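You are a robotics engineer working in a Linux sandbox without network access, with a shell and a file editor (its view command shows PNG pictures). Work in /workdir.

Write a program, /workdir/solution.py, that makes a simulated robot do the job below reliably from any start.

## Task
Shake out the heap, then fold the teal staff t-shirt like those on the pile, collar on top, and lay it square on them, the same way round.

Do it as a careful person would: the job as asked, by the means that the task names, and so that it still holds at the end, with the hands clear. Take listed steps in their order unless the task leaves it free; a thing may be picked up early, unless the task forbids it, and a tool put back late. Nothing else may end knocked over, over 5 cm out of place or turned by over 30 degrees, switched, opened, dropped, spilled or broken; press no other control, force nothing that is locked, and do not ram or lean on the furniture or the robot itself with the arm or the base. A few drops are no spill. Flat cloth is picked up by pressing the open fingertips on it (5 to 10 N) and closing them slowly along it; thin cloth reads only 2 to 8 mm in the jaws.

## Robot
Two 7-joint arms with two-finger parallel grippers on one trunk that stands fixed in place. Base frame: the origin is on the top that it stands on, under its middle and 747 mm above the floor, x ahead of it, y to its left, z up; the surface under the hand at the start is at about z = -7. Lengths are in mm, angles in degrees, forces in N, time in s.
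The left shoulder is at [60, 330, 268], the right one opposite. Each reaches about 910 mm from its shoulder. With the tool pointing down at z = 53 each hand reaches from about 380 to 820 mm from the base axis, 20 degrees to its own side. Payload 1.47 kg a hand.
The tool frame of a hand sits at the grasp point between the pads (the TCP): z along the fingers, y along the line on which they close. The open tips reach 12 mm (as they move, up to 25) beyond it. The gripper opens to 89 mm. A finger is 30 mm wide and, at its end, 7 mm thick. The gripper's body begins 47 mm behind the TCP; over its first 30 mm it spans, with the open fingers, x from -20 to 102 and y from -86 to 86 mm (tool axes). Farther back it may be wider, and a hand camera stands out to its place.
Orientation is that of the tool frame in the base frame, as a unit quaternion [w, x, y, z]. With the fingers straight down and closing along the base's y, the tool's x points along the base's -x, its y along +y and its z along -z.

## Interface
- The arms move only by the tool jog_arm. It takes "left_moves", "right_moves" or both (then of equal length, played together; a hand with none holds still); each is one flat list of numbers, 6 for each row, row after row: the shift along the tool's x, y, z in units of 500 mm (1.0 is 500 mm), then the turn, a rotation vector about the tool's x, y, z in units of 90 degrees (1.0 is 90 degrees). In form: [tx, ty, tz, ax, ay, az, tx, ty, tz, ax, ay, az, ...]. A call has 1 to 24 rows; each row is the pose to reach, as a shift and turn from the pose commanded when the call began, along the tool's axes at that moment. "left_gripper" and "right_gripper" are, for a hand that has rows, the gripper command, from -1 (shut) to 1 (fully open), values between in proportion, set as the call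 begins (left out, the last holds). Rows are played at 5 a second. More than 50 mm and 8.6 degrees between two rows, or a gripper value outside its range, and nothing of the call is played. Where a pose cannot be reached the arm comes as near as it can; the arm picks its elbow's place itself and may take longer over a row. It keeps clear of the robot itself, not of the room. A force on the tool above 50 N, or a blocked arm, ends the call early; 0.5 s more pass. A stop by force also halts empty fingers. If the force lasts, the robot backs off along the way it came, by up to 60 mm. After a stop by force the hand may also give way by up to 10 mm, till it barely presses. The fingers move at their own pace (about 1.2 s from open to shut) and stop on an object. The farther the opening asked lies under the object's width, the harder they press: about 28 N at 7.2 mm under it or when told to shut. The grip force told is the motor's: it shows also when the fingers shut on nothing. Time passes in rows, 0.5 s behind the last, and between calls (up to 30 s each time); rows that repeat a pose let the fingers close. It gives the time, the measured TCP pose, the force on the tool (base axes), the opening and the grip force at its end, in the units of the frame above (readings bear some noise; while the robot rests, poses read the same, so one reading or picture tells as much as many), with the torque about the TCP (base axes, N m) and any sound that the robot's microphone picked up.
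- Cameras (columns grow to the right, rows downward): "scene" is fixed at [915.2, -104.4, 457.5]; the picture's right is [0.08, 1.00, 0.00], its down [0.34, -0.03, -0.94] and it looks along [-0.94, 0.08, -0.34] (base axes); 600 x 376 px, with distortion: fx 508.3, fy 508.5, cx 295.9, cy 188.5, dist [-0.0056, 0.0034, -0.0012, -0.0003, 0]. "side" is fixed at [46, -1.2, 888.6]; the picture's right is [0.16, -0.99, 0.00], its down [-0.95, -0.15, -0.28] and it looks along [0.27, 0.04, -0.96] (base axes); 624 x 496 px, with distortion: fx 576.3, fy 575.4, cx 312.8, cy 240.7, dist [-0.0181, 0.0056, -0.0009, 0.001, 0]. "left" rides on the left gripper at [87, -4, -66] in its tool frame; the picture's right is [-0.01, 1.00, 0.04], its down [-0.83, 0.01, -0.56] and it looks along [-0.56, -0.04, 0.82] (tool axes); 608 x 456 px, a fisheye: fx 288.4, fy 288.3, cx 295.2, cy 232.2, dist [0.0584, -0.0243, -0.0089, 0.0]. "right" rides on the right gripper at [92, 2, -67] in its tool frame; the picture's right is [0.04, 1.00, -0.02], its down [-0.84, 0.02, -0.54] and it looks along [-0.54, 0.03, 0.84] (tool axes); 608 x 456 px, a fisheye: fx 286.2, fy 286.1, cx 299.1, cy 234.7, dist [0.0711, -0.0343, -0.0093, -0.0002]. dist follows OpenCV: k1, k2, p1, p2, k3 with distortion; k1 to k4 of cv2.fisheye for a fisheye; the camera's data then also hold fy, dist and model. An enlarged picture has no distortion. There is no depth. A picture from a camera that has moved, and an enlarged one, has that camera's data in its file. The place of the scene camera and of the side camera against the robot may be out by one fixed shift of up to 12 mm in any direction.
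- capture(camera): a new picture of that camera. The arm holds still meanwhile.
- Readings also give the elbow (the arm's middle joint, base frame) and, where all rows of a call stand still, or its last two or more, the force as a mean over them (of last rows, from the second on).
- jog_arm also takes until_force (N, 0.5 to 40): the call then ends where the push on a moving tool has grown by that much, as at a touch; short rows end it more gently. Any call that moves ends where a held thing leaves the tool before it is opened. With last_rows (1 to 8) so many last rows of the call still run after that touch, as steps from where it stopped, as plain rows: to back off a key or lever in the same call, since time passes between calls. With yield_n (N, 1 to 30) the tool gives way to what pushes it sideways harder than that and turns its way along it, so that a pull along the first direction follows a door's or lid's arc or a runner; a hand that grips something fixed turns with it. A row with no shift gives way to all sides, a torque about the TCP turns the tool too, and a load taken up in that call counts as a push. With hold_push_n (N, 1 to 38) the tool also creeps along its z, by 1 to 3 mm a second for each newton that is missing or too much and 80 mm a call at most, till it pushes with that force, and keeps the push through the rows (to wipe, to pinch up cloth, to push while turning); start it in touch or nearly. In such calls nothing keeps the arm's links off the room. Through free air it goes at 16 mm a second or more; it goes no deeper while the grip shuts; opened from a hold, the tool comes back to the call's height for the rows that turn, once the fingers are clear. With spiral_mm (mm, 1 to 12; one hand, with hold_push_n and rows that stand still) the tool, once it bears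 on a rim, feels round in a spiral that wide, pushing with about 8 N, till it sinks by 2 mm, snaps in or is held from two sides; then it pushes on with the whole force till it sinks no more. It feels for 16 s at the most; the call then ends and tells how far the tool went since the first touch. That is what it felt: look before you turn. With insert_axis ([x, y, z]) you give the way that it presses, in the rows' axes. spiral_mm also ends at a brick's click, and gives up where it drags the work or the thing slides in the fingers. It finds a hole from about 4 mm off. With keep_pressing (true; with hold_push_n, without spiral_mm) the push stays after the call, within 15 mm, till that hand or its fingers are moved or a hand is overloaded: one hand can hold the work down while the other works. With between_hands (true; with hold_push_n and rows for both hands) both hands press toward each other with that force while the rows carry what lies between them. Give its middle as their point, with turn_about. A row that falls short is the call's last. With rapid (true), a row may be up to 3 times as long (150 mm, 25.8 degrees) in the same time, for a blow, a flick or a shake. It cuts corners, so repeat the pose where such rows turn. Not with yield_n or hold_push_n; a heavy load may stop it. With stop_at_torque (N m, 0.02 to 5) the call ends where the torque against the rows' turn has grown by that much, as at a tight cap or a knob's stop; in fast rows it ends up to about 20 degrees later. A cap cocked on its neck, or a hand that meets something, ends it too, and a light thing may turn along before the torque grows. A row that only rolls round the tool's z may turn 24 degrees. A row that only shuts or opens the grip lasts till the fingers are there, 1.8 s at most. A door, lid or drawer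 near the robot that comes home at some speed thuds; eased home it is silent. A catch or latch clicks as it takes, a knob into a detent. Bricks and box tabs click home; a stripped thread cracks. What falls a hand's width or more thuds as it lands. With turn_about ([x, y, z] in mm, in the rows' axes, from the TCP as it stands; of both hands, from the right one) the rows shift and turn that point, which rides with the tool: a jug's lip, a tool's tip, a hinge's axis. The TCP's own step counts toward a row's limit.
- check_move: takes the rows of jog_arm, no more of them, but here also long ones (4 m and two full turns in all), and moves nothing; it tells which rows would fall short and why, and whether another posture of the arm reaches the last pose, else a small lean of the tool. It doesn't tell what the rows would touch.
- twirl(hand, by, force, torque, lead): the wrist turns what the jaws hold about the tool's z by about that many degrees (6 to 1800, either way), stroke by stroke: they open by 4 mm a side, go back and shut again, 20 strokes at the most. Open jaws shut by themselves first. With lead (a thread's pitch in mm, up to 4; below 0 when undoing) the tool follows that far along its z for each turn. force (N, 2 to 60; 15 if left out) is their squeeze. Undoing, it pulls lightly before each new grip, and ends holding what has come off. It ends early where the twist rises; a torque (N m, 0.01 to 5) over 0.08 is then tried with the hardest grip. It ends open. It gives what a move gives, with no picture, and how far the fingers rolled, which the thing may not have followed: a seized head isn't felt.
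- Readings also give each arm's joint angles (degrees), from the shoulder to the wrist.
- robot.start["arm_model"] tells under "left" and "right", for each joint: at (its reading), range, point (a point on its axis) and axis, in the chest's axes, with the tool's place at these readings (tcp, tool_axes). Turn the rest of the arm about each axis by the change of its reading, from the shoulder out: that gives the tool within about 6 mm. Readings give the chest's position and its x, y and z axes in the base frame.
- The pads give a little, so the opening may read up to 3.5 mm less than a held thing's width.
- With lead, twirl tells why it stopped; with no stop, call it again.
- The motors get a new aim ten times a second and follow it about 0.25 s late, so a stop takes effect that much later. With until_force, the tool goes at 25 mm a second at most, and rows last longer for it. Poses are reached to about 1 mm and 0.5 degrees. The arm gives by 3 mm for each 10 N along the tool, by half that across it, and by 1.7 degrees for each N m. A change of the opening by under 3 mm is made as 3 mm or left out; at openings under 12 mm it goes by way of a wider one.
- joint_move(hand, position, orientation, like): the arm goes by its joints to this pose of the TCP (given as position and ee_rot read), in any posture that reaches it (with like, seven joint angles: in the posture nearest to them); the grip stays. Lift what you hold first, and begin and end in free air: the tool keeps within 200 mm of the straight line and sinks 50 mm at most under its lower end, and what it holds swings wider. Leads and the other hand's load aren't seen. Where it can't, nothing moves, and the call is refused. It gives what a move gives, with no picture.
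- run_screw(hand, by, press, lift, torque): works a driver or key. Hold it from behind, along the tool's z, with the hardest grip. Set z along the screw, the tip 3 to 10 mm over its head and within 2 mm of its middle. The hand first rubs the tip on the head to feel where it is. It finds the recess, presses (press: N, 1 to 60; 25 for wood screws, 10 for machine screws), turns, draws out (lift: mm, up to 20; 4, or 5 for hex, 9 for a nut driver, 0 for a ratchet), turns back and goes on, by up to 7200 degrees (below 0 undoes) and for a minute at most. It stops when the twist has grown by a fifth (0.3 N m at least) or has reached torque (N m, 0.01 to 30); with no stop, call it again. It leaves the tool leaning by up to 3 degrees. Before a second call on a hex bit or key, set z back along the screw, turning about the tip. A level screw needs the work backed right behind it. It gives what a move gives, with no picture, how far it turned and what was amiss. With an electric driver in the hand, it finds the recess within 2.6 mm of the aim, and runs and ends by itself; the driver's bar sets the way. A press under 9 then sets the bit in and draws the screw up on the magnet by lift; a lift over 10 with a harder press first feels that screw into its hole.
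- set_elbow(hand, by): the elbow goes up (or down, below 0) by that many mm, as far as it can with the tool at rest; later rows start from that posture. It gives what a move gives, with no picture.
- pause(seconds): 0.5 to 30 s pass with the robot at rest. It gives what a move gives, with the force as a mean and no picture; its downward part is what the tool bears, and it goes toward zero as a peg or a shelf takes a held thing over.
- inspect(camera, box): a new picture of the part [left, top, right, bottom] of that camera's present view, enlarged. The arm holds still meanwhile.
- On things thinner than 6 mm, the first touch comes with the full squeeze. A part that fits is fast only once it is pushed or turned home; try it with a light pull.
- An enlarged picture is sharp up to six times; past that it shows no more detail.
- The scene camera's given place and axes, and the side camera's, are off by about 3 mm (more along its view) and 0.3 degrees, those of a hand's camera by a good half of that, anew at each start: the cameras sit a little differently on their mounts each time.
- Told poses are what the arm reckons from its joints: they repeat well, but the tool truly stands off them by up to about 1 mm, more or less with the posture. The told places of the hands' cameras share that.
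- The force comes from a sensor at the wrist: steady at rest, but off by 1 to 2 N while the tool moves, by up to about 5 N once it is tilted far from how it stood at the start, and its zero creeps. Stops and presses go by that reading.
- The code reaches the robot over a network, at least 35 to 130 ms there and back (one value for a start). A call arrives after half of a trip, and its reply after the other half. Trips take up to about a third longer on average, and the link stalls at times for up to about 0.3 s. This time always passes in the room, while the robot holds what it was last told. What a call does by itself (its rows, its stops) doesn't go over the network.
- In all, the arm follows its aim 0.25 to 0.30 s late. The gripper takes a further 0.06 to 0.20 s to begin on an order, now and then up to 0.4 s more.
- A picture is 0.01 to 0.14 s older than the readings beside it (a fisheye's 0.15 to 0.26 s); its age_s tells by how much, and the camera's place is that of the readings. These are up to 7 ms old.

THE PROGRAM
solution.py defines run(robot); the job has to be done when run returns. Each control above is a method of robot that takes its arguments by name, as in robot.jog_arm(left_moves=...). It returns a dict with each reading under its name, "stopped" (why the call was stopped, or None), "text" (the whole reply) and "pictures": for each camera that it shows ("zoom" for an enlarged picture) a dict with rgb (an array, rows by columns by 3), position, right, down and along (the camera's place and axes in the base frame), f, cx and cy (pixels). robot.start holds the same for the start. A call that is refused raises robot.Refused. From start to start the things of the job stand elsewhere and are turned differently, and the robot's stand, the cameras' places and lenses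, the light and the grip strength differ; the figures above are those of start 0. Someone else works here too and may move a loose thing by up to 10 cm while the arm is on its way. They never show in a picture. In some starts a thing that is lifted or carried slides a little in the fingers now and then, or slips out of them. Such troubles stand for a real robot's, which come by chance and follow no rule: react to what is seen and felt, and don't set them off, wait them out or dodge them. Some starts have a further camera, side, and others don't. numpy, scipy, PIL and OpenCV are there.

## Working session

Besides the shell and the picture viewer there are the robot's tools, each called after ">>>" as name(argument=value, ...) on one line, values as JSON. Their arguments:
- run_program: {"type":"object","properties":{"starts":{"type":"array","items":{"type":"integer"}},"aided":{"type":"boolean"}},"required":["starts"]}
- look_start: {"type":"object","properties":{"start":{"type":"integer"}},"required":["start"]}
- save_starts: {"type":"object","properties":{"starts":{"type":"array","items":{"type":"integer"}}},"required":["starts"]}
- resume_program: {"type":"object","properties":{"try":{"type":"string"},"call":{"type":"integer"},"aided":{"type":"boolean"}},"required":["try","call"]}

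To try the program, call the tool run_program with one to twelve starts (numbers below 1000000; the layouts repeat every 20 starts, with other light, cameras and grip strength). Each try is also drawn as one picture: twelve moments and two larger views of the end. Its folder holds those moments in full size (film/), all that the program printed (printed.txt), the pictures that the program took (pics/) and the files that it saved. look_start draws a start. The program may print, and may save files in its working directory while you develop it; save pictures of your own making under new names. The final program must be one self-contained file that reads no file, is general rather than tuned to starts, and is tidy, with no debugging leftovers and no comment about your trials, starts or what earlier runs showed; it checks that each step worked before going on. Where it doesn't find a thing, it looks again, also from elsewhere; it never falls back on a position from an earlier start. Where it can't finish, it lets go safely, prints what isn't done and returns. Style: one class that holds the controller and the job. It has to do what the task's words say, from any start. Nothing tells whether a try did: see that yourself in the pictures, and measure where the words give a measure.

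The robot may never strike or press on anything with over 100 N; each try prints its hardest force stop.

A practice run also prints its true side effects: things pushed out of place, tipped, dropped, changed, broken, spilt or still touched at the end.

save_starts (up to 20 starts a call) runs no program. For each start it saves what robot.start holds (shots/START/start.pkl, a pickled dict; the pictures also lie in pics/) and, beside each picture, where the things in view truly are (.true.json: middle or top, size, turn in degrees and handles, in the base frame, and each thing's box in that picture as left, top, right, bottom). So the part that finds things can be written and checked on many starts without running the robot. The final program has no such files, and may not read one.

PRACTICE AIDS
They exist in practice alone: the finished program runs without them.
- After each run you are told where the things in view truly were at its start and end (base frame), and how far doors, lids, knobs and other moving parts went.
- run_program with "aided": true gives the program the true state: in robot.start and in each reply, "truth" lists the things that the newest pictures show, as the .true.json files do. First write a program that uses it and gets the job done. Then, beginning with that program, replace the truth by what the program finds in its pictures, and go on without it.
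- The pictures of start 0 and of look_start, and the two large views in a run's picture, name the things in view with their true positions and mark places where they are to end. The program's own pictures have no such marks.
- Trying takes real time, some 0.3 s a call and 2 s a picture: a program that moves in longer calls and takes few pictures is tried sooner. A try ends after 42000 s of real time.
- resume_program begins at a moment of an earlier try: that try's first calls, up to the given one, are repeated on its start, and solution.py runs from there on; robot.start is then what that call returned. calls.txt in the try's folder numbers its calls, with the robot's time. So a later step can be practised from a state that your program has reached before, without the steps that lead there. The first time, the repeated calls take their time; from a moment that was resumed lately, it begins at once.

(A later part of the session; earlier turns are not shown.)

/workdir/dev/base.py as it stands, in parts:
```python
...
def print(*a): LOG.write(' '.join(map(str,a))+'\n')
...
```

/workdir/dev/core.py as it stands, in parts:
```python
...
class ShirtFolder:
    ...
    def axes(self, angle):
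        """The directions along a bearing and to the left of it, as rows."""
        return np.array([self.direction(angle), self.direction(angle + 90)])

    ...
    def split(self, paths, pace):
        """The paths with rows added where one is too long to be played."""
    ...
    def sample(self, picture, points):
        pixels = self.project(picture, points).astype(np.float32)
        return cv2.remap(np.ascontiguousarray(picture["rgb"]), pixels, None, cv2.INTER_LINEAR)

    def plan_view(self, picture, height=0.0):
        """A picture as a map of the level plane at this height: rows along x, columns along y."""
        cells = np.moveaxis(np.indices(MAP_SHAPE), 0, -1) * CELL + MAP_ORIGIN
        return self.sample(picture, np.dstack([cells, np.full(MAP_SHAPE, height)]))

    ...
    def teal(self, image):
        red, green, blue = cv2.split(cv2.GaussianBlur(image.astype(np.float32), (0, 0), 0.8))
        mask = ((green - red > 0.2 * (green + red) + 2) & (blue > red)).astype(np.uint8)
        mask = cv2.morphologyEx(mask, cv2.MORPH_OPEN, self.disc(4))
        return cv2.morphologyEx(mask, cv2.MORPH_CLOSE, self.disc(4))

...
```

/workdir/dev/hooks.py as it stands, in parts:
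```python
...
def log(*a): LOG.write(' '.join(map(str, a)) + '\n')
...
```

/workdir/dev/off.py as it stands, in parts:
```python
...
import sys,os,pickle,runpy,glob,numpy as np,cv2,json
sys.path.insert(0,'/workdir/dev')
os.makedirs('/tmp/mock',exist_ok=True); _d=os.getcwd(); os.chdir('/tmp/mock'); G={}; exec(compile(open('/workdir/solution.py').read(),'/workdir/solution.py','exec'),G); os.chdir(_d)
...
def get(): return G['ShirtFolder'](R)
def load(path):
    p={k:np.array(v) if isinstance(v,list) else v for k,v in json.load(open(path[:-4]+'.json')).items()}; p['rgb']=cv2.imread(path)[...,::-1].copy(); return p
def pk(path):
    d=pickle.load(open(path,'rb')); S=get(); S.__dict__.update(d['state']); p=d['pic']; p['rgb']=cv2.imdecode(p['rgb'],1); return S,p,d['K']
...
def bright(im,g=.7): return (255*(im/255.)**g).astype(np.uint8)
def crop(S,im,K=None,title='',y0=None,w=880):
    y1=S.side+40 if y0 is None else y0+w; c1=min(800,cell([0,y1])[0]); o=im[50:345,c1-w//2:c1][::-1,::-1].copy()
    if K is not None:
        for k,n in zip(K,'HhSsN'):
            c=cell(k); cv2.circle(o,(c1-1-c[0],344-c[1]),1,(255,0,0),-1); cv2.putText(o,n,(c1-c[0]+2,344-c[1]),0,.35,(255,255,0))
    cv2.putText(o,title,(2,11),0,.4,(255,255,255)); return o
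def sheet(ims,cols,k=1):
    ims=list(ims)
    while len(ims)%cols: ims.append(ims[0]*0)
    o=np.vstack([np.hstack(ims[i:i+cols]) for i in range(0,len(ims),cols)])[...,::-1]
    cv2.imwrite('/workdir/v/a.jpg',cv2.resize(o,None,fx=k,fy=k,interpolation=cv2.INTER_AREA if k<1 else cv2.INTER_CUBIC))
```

View /workdir/v/a.jpg

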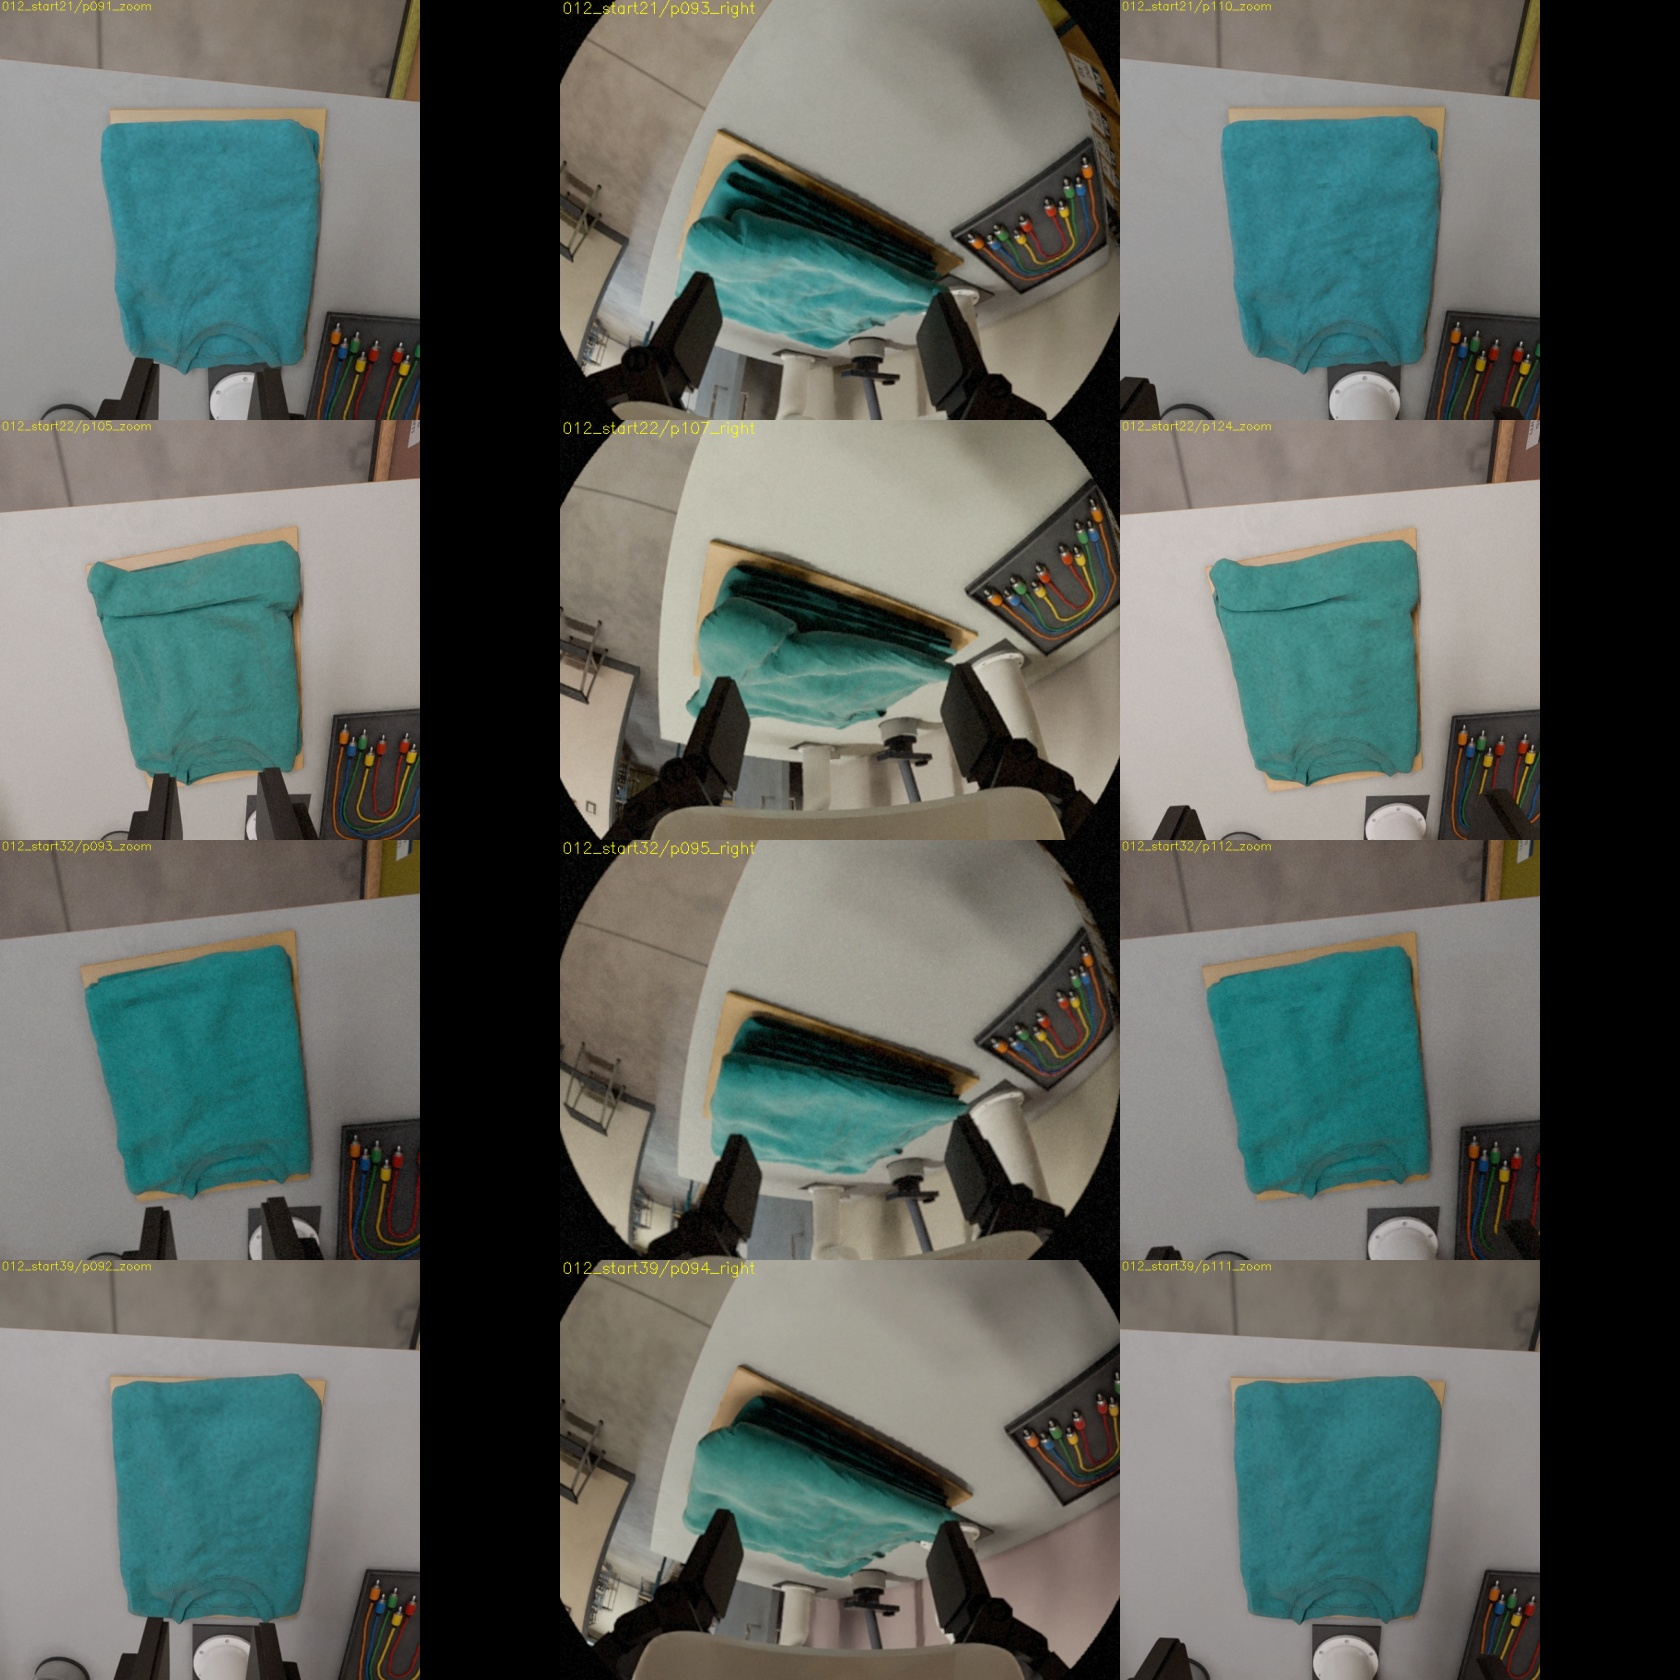

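```bash
cd /workdir && cat > dev/lays.py <<'E'
"""plan views of all lays/collar views: python dev/lays.py run scale starts"""
from off import *
import re
rows=[]
for n in sys.argv[3:]:
    d=f'/workdir/runs/{sys.argv[1]}_start{n}'; ims=[]; sp=0
    P={int(os.path.basename(f)[1:4]):f for f in glob.glob(d+'/p*.pkl') if 'zoom' not in f and 'scene' not in f}
    for l in open(d+'/log.txt'):
        m=re.match(r'\[#(\d+) .*?\] (\w+) (\S+)',l)
        if not m: continue
        if m[2]=='stretched': sp=m[3]
        if m[2] in os.environ.get('W','LAID').split(','):
            k=max(i for i in P if i<=int(m[1])) if m[2]!='SWAP' else min(i for i in P if i>int(m[1])); S,p,K=pk(P[k])
            ims.append(crop(S,bright(S.plan_view(p,5)),K,f'{n} #{k} {m[2]} {sp}'))
    rows.append(ims)
c=int(os.environ.get('C',0))
if c: sheet(sum(rows,[]),c,float(sys.argv[2]))
else:
    c=max(map(len,rows)); z=sum(rows,[])[0]*0; sheet(sum([r+[z]*(c-len(r)) for r in rows],[]),c,float(sys.argv[2]))
E
python dev/lays.py 012 .72 23 24 25 27 28 36 35
```

```text
(no output)
```

View /workdir/v/a.jpg

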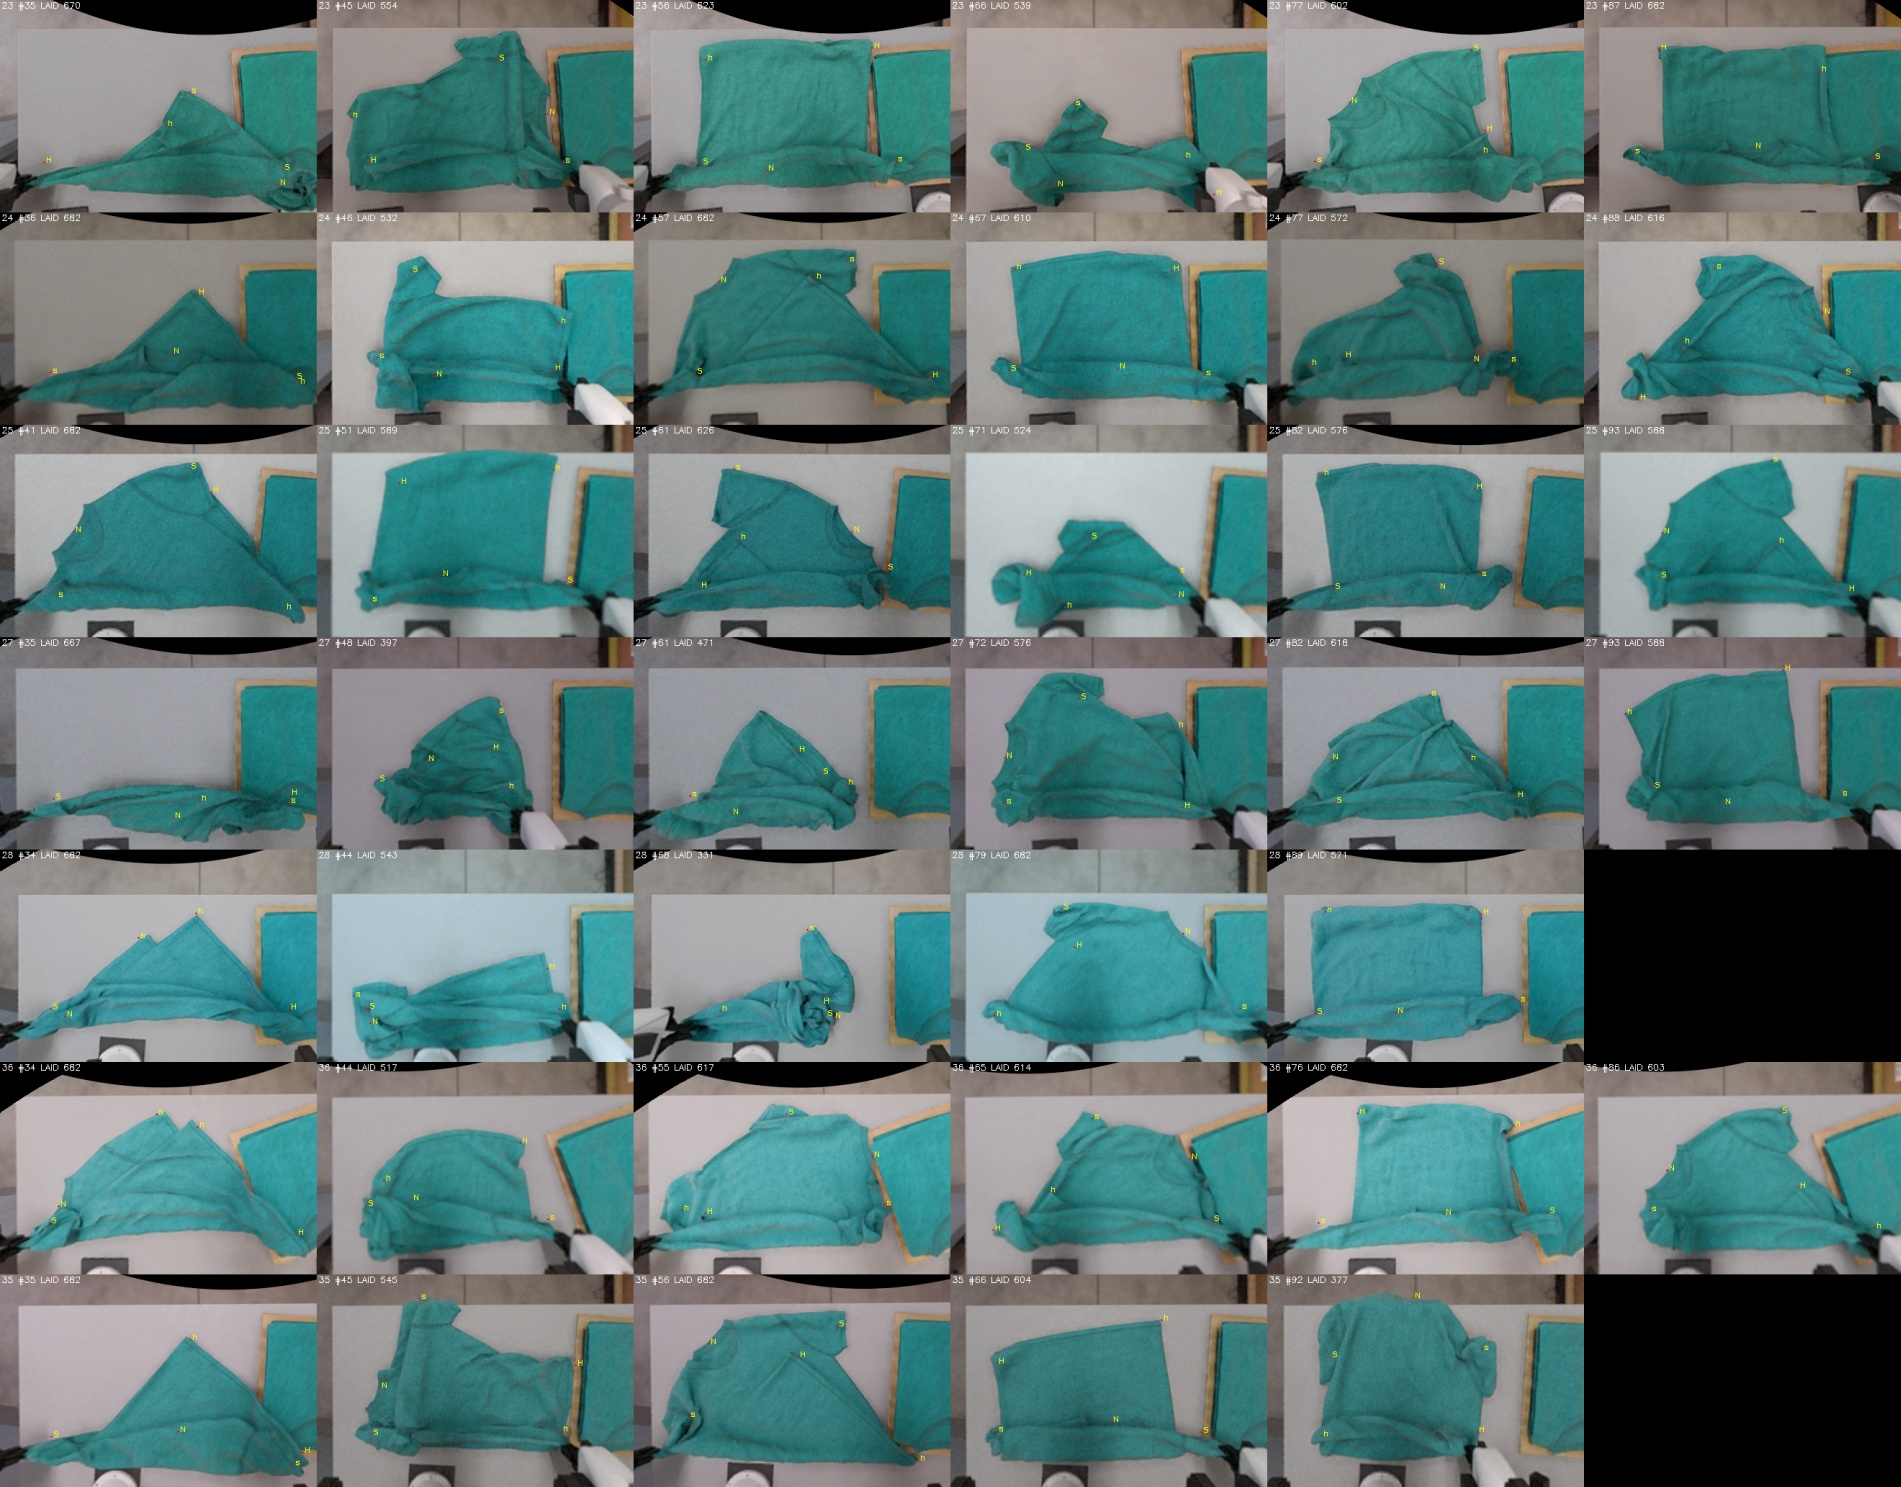

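```bash
cd /workdir && W=COLLAR,SWAP,HALVED C=5 python dev/lays.py 012 .88 20 28 35 21 22 32 39; grep -E -A3 "SWAP" runs/012_start{20,28,35}/log.txt | cut -c1-190; grep STOP runs/012_start25/log.txt
```

```text
runs/012_start20/log.txt:[#57 3925s t=142] SWAP L[276,293,345] F[0.8,-1.9,-0.7] o4.4 R[275,-140,346] F[0.2,2.1,-0.5] o6.3
runs/012_start20/log.txt-[#64 4317s t=164] pinched L[274,-111,25] F[1.4,-0.4,6.3] o7.1 R[531,-95,27] F[0.1,-0.4,5.1] o6.7
runs/012_start20/log.txt-   HHSSN [[542,-110,1],[271,-125,-1],[352,-74,12],[469,299,-1],[428,63,0]] 0.28 76
runs/012_start20/log.txt-[#66 4461s t=170] stretched 344 L[506,221,710] F[-0.6,-2.5,-0.2] o6.7 R[510,-131,707] F[0.4,4.3,-1.2] o6.3
--
runs/012_start28/log.txt:[#53 3609s t=136] SWAP L[233,495,347] F[-0.1,-0.4,-1.2] o3.7 R[233,73,347] F[0.1,0.9,-0.5] o2.4
runs/012_start28/log.txt-[#60 3998s t=156] pinched L[240,27,25] F[0.1,-0.1,4.0] o4.4 R[487,59,28] F[-0.4,0.2,5.9] o6.8
runs/012_start28/log.txt-   HHSSN [[497,66,3],[235,17,0],[433,65,0],[416,475,11],[592,253,-57]] 0.33 79
runs/012_start28/log.txt-[#62 4172s t=164] stretched 331 L[466,448,711] F[-0.1,-3.0,-0.1] o4.1 R[468,109,707] F[0.1,2.2,-1.1] o5.1
--
runs/012_start35/log.txt:[#77 5306s t=204] SWAP L[271,497,346] F[0.8,-0.1,-0.7] o4.1 R[272,52,346] F[0.3,0.8,-0.2] o4.3
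runs/012_start35/log.txt-[#84 5594s t=223] pinched L[258,11,25] F[-0.1,1.2,5.8] o3.5 R[511,37,26] F[-0.7,0.0,7.1] o5.7
runs/012_start35/log.txt-   HHSSN [[538,11,1],[250,-6,12],[425,88,0],[412,485,0],[619,287,-13]] 0.33 69
runs/012_start35/log.txt-[#86 5754s t=230] stretched 377 L[506,470,705] F[0.6,-1.7,-0.4] o3.2 R[505,85,707] F[-2.8,3.6,-0.2] o4.9
  STOP stopped in row 4 (left hand): the held thing left the tool; the commanded pose is now the measured one
```

View /workdir/v/a.jpg

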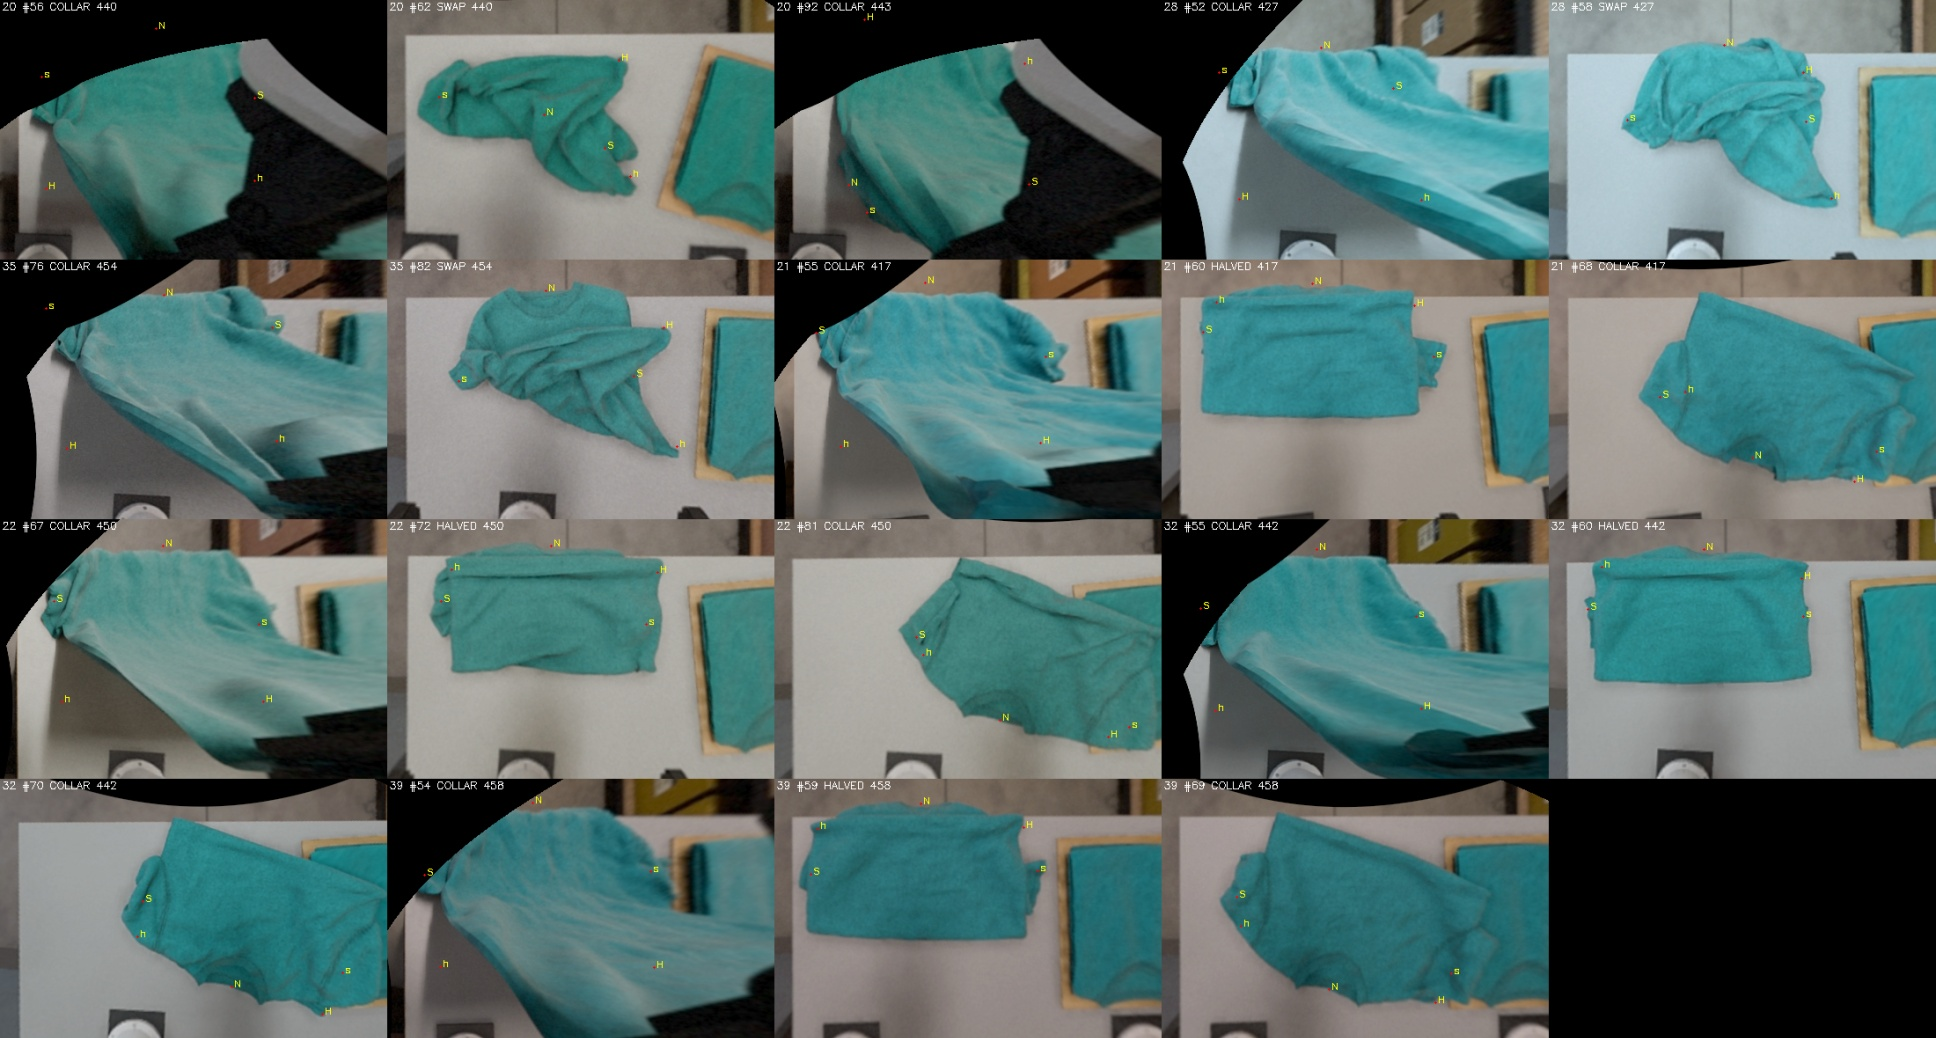

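```bash
cd /workdir/dev && cat > /tmp/t2.py <<'E'
import sys; sys.path.insert(0,'/workdir/dev')
from off import *
L=[('011_start3',68,0),('011_start19',58,0),('011_start12',60,0),('012_start35',82,0),('012_start35',75,0),('012_start39',53,0),('012_start21',68,160),('012_start22',81,160),('012_start32',70,160),('012_start39',69,160),('012_start24',57,50),('012_start25',41,60)]
ims=[]
for r,n,a in L:
    S,p,K=pk(glob.glob(f'/workdir/runs/{r}/p{n:03d}*.pkl')[0])
    u,v=np.meshgrid(np.arange(60,-160,-1.),np.arange(200,-200,-1.),indexing='ij')
    P=K[4,:2]+np.dstack([u,v])@S.axes(a); im=S.sample(p,np.dstack([P,u*0+4])); im=np.clip(im*(170/np.median(im[100:,100:300,1])),0,255).astype(np.uint8)
    cv2.putText(im,f'{r} {n}',(2,12),0,.45,(255,0,0)); cv2.circle(im,(200,60),1,(255,0,0),-1); ims.append(im)
sheet(ims,4,1.15)
E
python /tmp/t2.py
```

```text
(no output)
```

View /workdir/v/a.jpg

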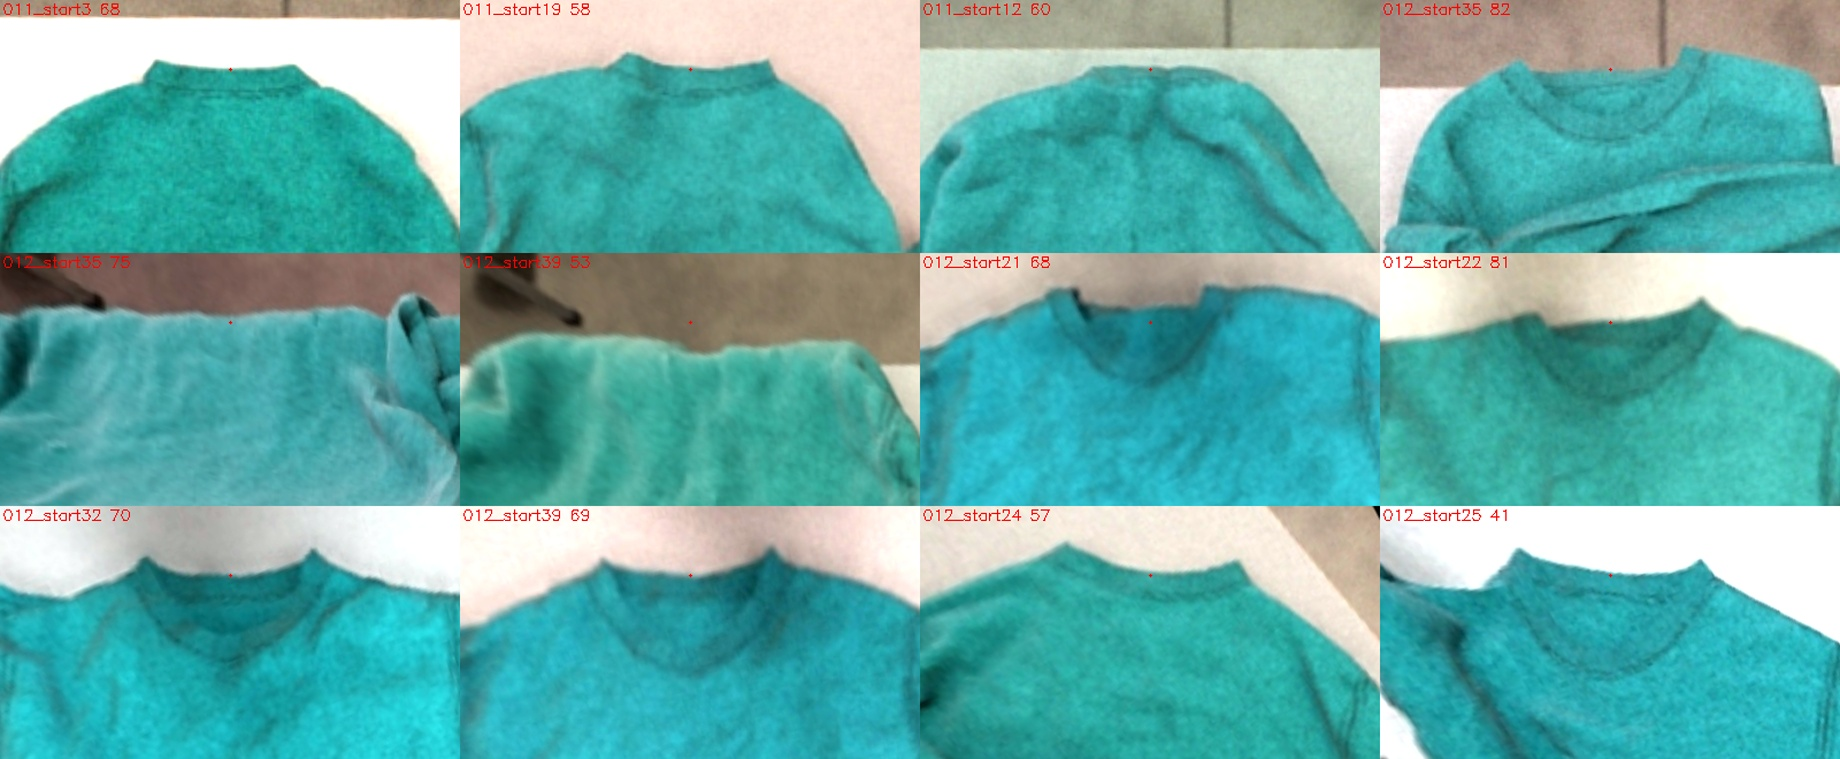

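```bash
cd /workdir/dev && cat > /tmp/t2.py <<'E'
import sys; sys.path.insert(0,'/workdir/dev')
from off import *
L=[('012_start39',91,180),('012_start39',92,180),('012_start21',91,180),('012_start22',105,180),('012_start32',93,180),('012_start35',77,0)]
ims=[]
for r,n,a in L:
    S,p,K=pk(glob.glob(f'/workdir/runs/{r}/p{n:03d}*.pkl')[0]); print(p['rgb'].shape,p['f'],p.get('model'))
    u,v=np.meshgrid(np.arange(40,-130,-.5),np.arange(150,-150,-.5),indexing='ij')
    P=K[4,:2]+np.dstack([u,v])@S.axes(a); im=S.sample(p,np.dstack([P,u*0+max(K[4,2],4)])); im=np.clip(im*(170/np.median(im[200:,200:400,1])),0,255).astype(np.uint8)
    cv2.putText(im,f'{r} {n}',(2,12),0,.45,(255,0,0)); cv2.circle(im,(300,80),1,(255,0,0),-1); ims.append(im)
sheet(ims,3,1)
E
python /tmp/t2.py
```

```text
(456, 608, 3) 301.5 fisheye
(608, 608, 3) 527.1 None
(608, 608, 3) 534.7 None
(608, 608, 3) 500.2 None
(608, 608, 3) 547.9 None
(608, 608, 3) 271.7 None
```

View /workdir/v/a.jpg

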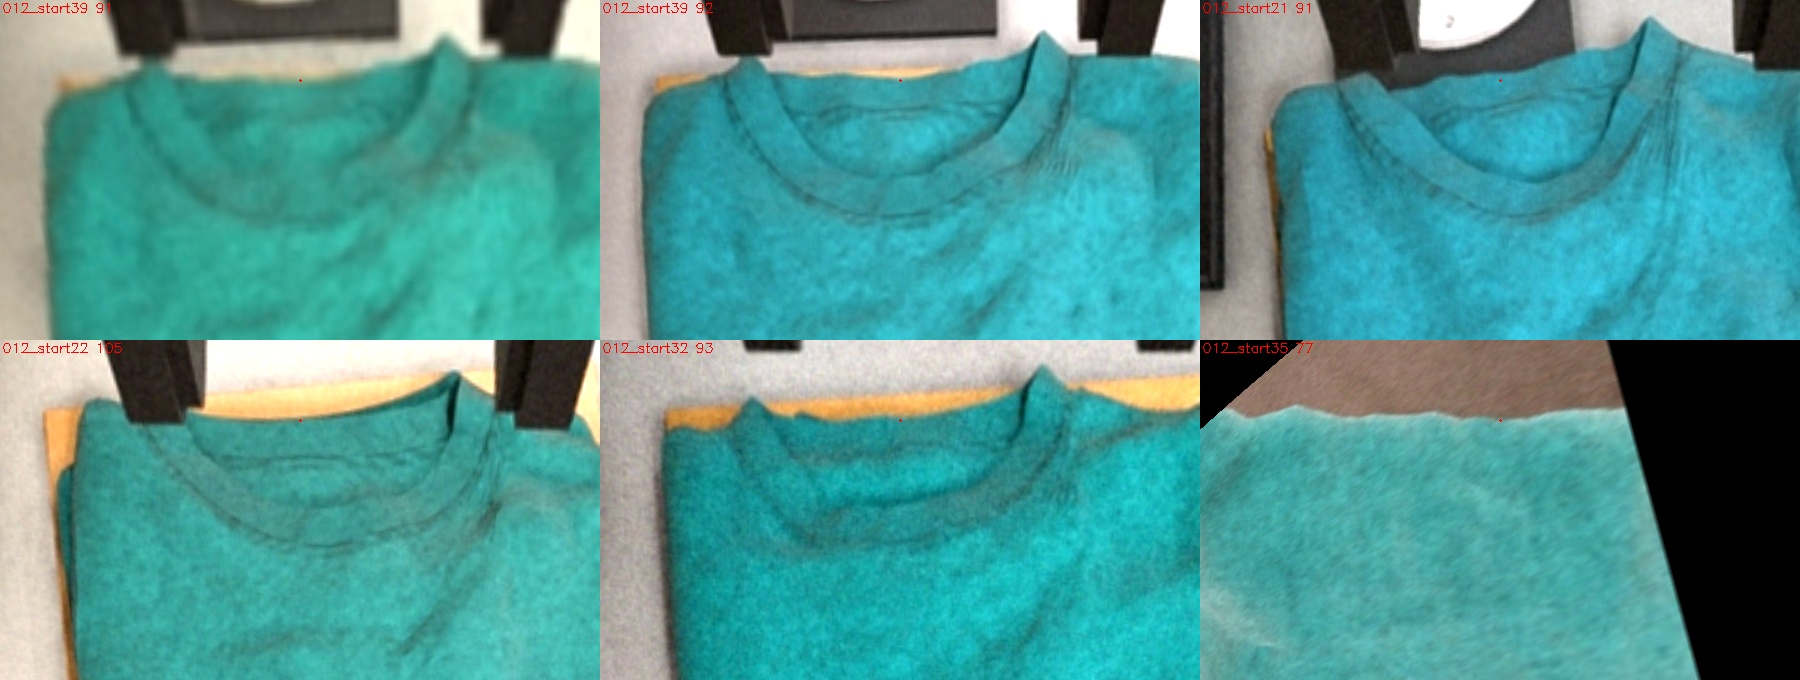

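```bash
cd /workdir/dev && cat > fin.py <<'E'
"""finished packages over the pile's outline: python dev/fin.py cols pkl..."""
from off import *
ims=[]
for f in sys.argv[2:]:
    S,p,K=pk(f); P=S.pile; ax=S.axes(P['angle'])
    u,v=np.meshgrid(np.arange(215,-215,-1.),np.arange(190,-190,-1.),indexing='ij'); X=P['middle']+np.dstack([u,v])@ax
    im=S.sample(p,np.dstack([X,u*0+float(os.environ.get('H',58))])); m=S.teal(im); im=bright(im)
    _,p0,_=pk(sorted(glob.glob(os.environ.get('D',os.path.dirname(f))+'/p*_right.pkl'))[0]); m0=S.teal(S.sample(p0,np.dstack([X,u*0+38])))
    cv2.drawContours(im,cv2.findContours(m0,0,1)[0],-1,(255,0,0),1)
    def ext(m): r=np.nonzero(m[:,110:270].mean(1)>.5)[0]; return [215-r[0],215-r[-1]]+[190-np.nonzero(m[k])[0][j] for j in(0,-1) for k in(95,215,335)]
    n=(K[4,:2]-P['middle'])@ax.T if K is not None else np.zeros(2); cv2.circle(im,(int(190-n[1]),int(215-n[0])),2,(255,255,0),-1)
    print(f[-28:],'L,W',round(P['length']),round(P['width']),'far,near,left(f,m,n),right(f,m,n): pile',np.array(ext(m0)),'diff',np.array(ext(m))-ext(m0),'N',n.round())
    cv2.putText(im,f[-28:-4],(2,12),0,.45,(255,0,0)); ims.append(im)
sheet(ims,int(sys.argv[1]),float(os.environ.get('K',1)))
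E
cd ..; python dev/fin.py 4 runs/012_start21/p110_zoom.pkl runs/012_start22/p124_zoom.pkl runs/012_start32/p112_zoom.pkl runs/012_start39/p111_zoom.pkl; for n in 21 22 32 39; do grep -E "variant|HALVED|TURNED" runs/012_start$n/log.txt | cut -d L -f1-2 | cut -c1-90; grep -B1 PATTED runs/012_start$n/log.txt | head -1; done; python - <<'E'
import json
for t in json.load(open('/workdir/shots/19/pics/000_right.true.json'))['things']:
    if 'shirt' in t['name']: print(t)
E
```

```text
ns/012_start21/p110_zoom.pkl L,W 337 265 far,near,left(f,m,n),right(f,m,n): pile [ 168 -167  135  134  137 -136 -132 -138] diff [ -2 -23   7   8   8   1  -9   4] N [-195.  -19.]
ns/012_start22/p124_zoom.pkl L,W 335 268 far,near,left(f,m,n),right(f,m,n): pile [ 168 -164  138  137  139 -136 -133 -137] diff [ 3  9 -7 -1 -1 -2  3  5] N [-160.  -12.]
ns/012_start32/p112_zoom.pkl L,W 334 268 far,near,left(f,m,n),right(f,m,n): pile [ 167 -165  137  137  139 -136 -133 -137] diff [ 0  5 -3 -1  5  7 -2  0] N [-164.  -20.]
ns/012_start39/p111_zoom.pkl L,W 333 262 far,near,left(f,m,n),right(f,m,n): pile [ 165 -165  132  132  136 -135 -131 -137] diff [ 11  -4  -6   3   0  -7 -14  -6] N [-173.  -16.]
variant 1 {'end': 32, 'width': 68, 'force': 6, 'over': 5}
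[#60 3938s t=155] HALVED len 301 angle -0.2 width 487 off -4 
[#69 4421s t=176] TURNED len 325 angle -17.9 side 231 off 5 L[431,212,489] F[-0.5,0.1,0.5]
   HHSSN [[266,-257,47],[321,-164,65],[311,-283,54],[341,-173,44],[198,-283,42]] 0.29 88
variant 13 {'end': 32, 'width': 68, 'force': 6, 'over': 5}
[#72 4873s t=176] HALVED len 281 angle -3.3 width 451 off 20 
[#82 5357s t=197] TURNED len 327 angle -18.1 side 228 off 27 L[430,146,490] F[0.3,-0.0,-0.
   HHSSN [[269,-199,46],[276,-154,51],[349,-241,54],[326,-162,45],[214,-234,46]] 0.26 83
variant 16 {'end': 32, 'width': 56, 'force': 6, 'over': 5}
[#60 3973s t=144] HALVED len 299 angle 0.0 width 485 off -4 
[#71 4476s t=170] TURNED len 323 angle -19.0 side 239 off -5 L[430,150,490] F[0.3,-0.3,0.1
   HHSSN [[233,-251,46],[241,-173,46],[310,-243,53],[343,-162,45],[213,-247,48]] 0.27 82
variant 19 {'end': 32, 'width': 68, 'force': 9, 'over': 5}
[#59 4243s t=148] HALVED len 307 angle 0.0 width 489 off -10 
[#70 4813s t=172] TURNED len 350 angle -17.8 side 237 off 4 L[430,169,489] F[-0.3,-0.2,0.0
   HHSSN [[260,-289,46],[259,-254,52],[324,-316,54],[337,-233,44],[203,-312,46]] 0.29 84
{'name': 'teal staff t-shirt', 'centre': [241.0, 3.0, 38.0], 'corners': [[315.0, 110.0, 4.0], [167.0, 69.0, 56.0], [168.0, -85.0, -3.0], [384.0, -66.0, 1.0]], 'top_z': 138.0, 'own_corners': [[246.0, -90.0, -2.0], [223.0, 14.0, -4.0], [364.0, -80.0, 6.0], [180.0, -64.0, -5.0]], 'lies_open': 0.12, 'neck': [275.0, 112.0, -1.0], 'box': [353, -104, 611, 130]}
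{'name': 'folded teal t-shirt', 'centre': [351.0, -296.0, 30.0], 'corners': [[529.0, -156.0, 29.0], [190.0, -184.0, 33.0], [221.0, -443.0, 38.0], [512.0, -431.0, 38.0]], 'top_z': 41.0, 'box': [45, -92, 353, 192]}
{'name': 'folded teal t-shirt', 'centre': [357.0, -302.0, 11.0], 'corners': [[540.0, -171.0, 11.0], [203.0, -183.0, 15.0], [222.0, -441.0, 19.0], [510.0, -443.0, 19.0]], 'top_z': 21.0}
{'name': 'shirt board', 'centre': [355.0, -300.0, -2.0], 'size': [300.0, 390.0, 8.0], 'yaw': 90.0, 'tilt': 0, 'foot_top_z': [-6.0, 2.0], 'box': [33, -93, 365, 198]}
```

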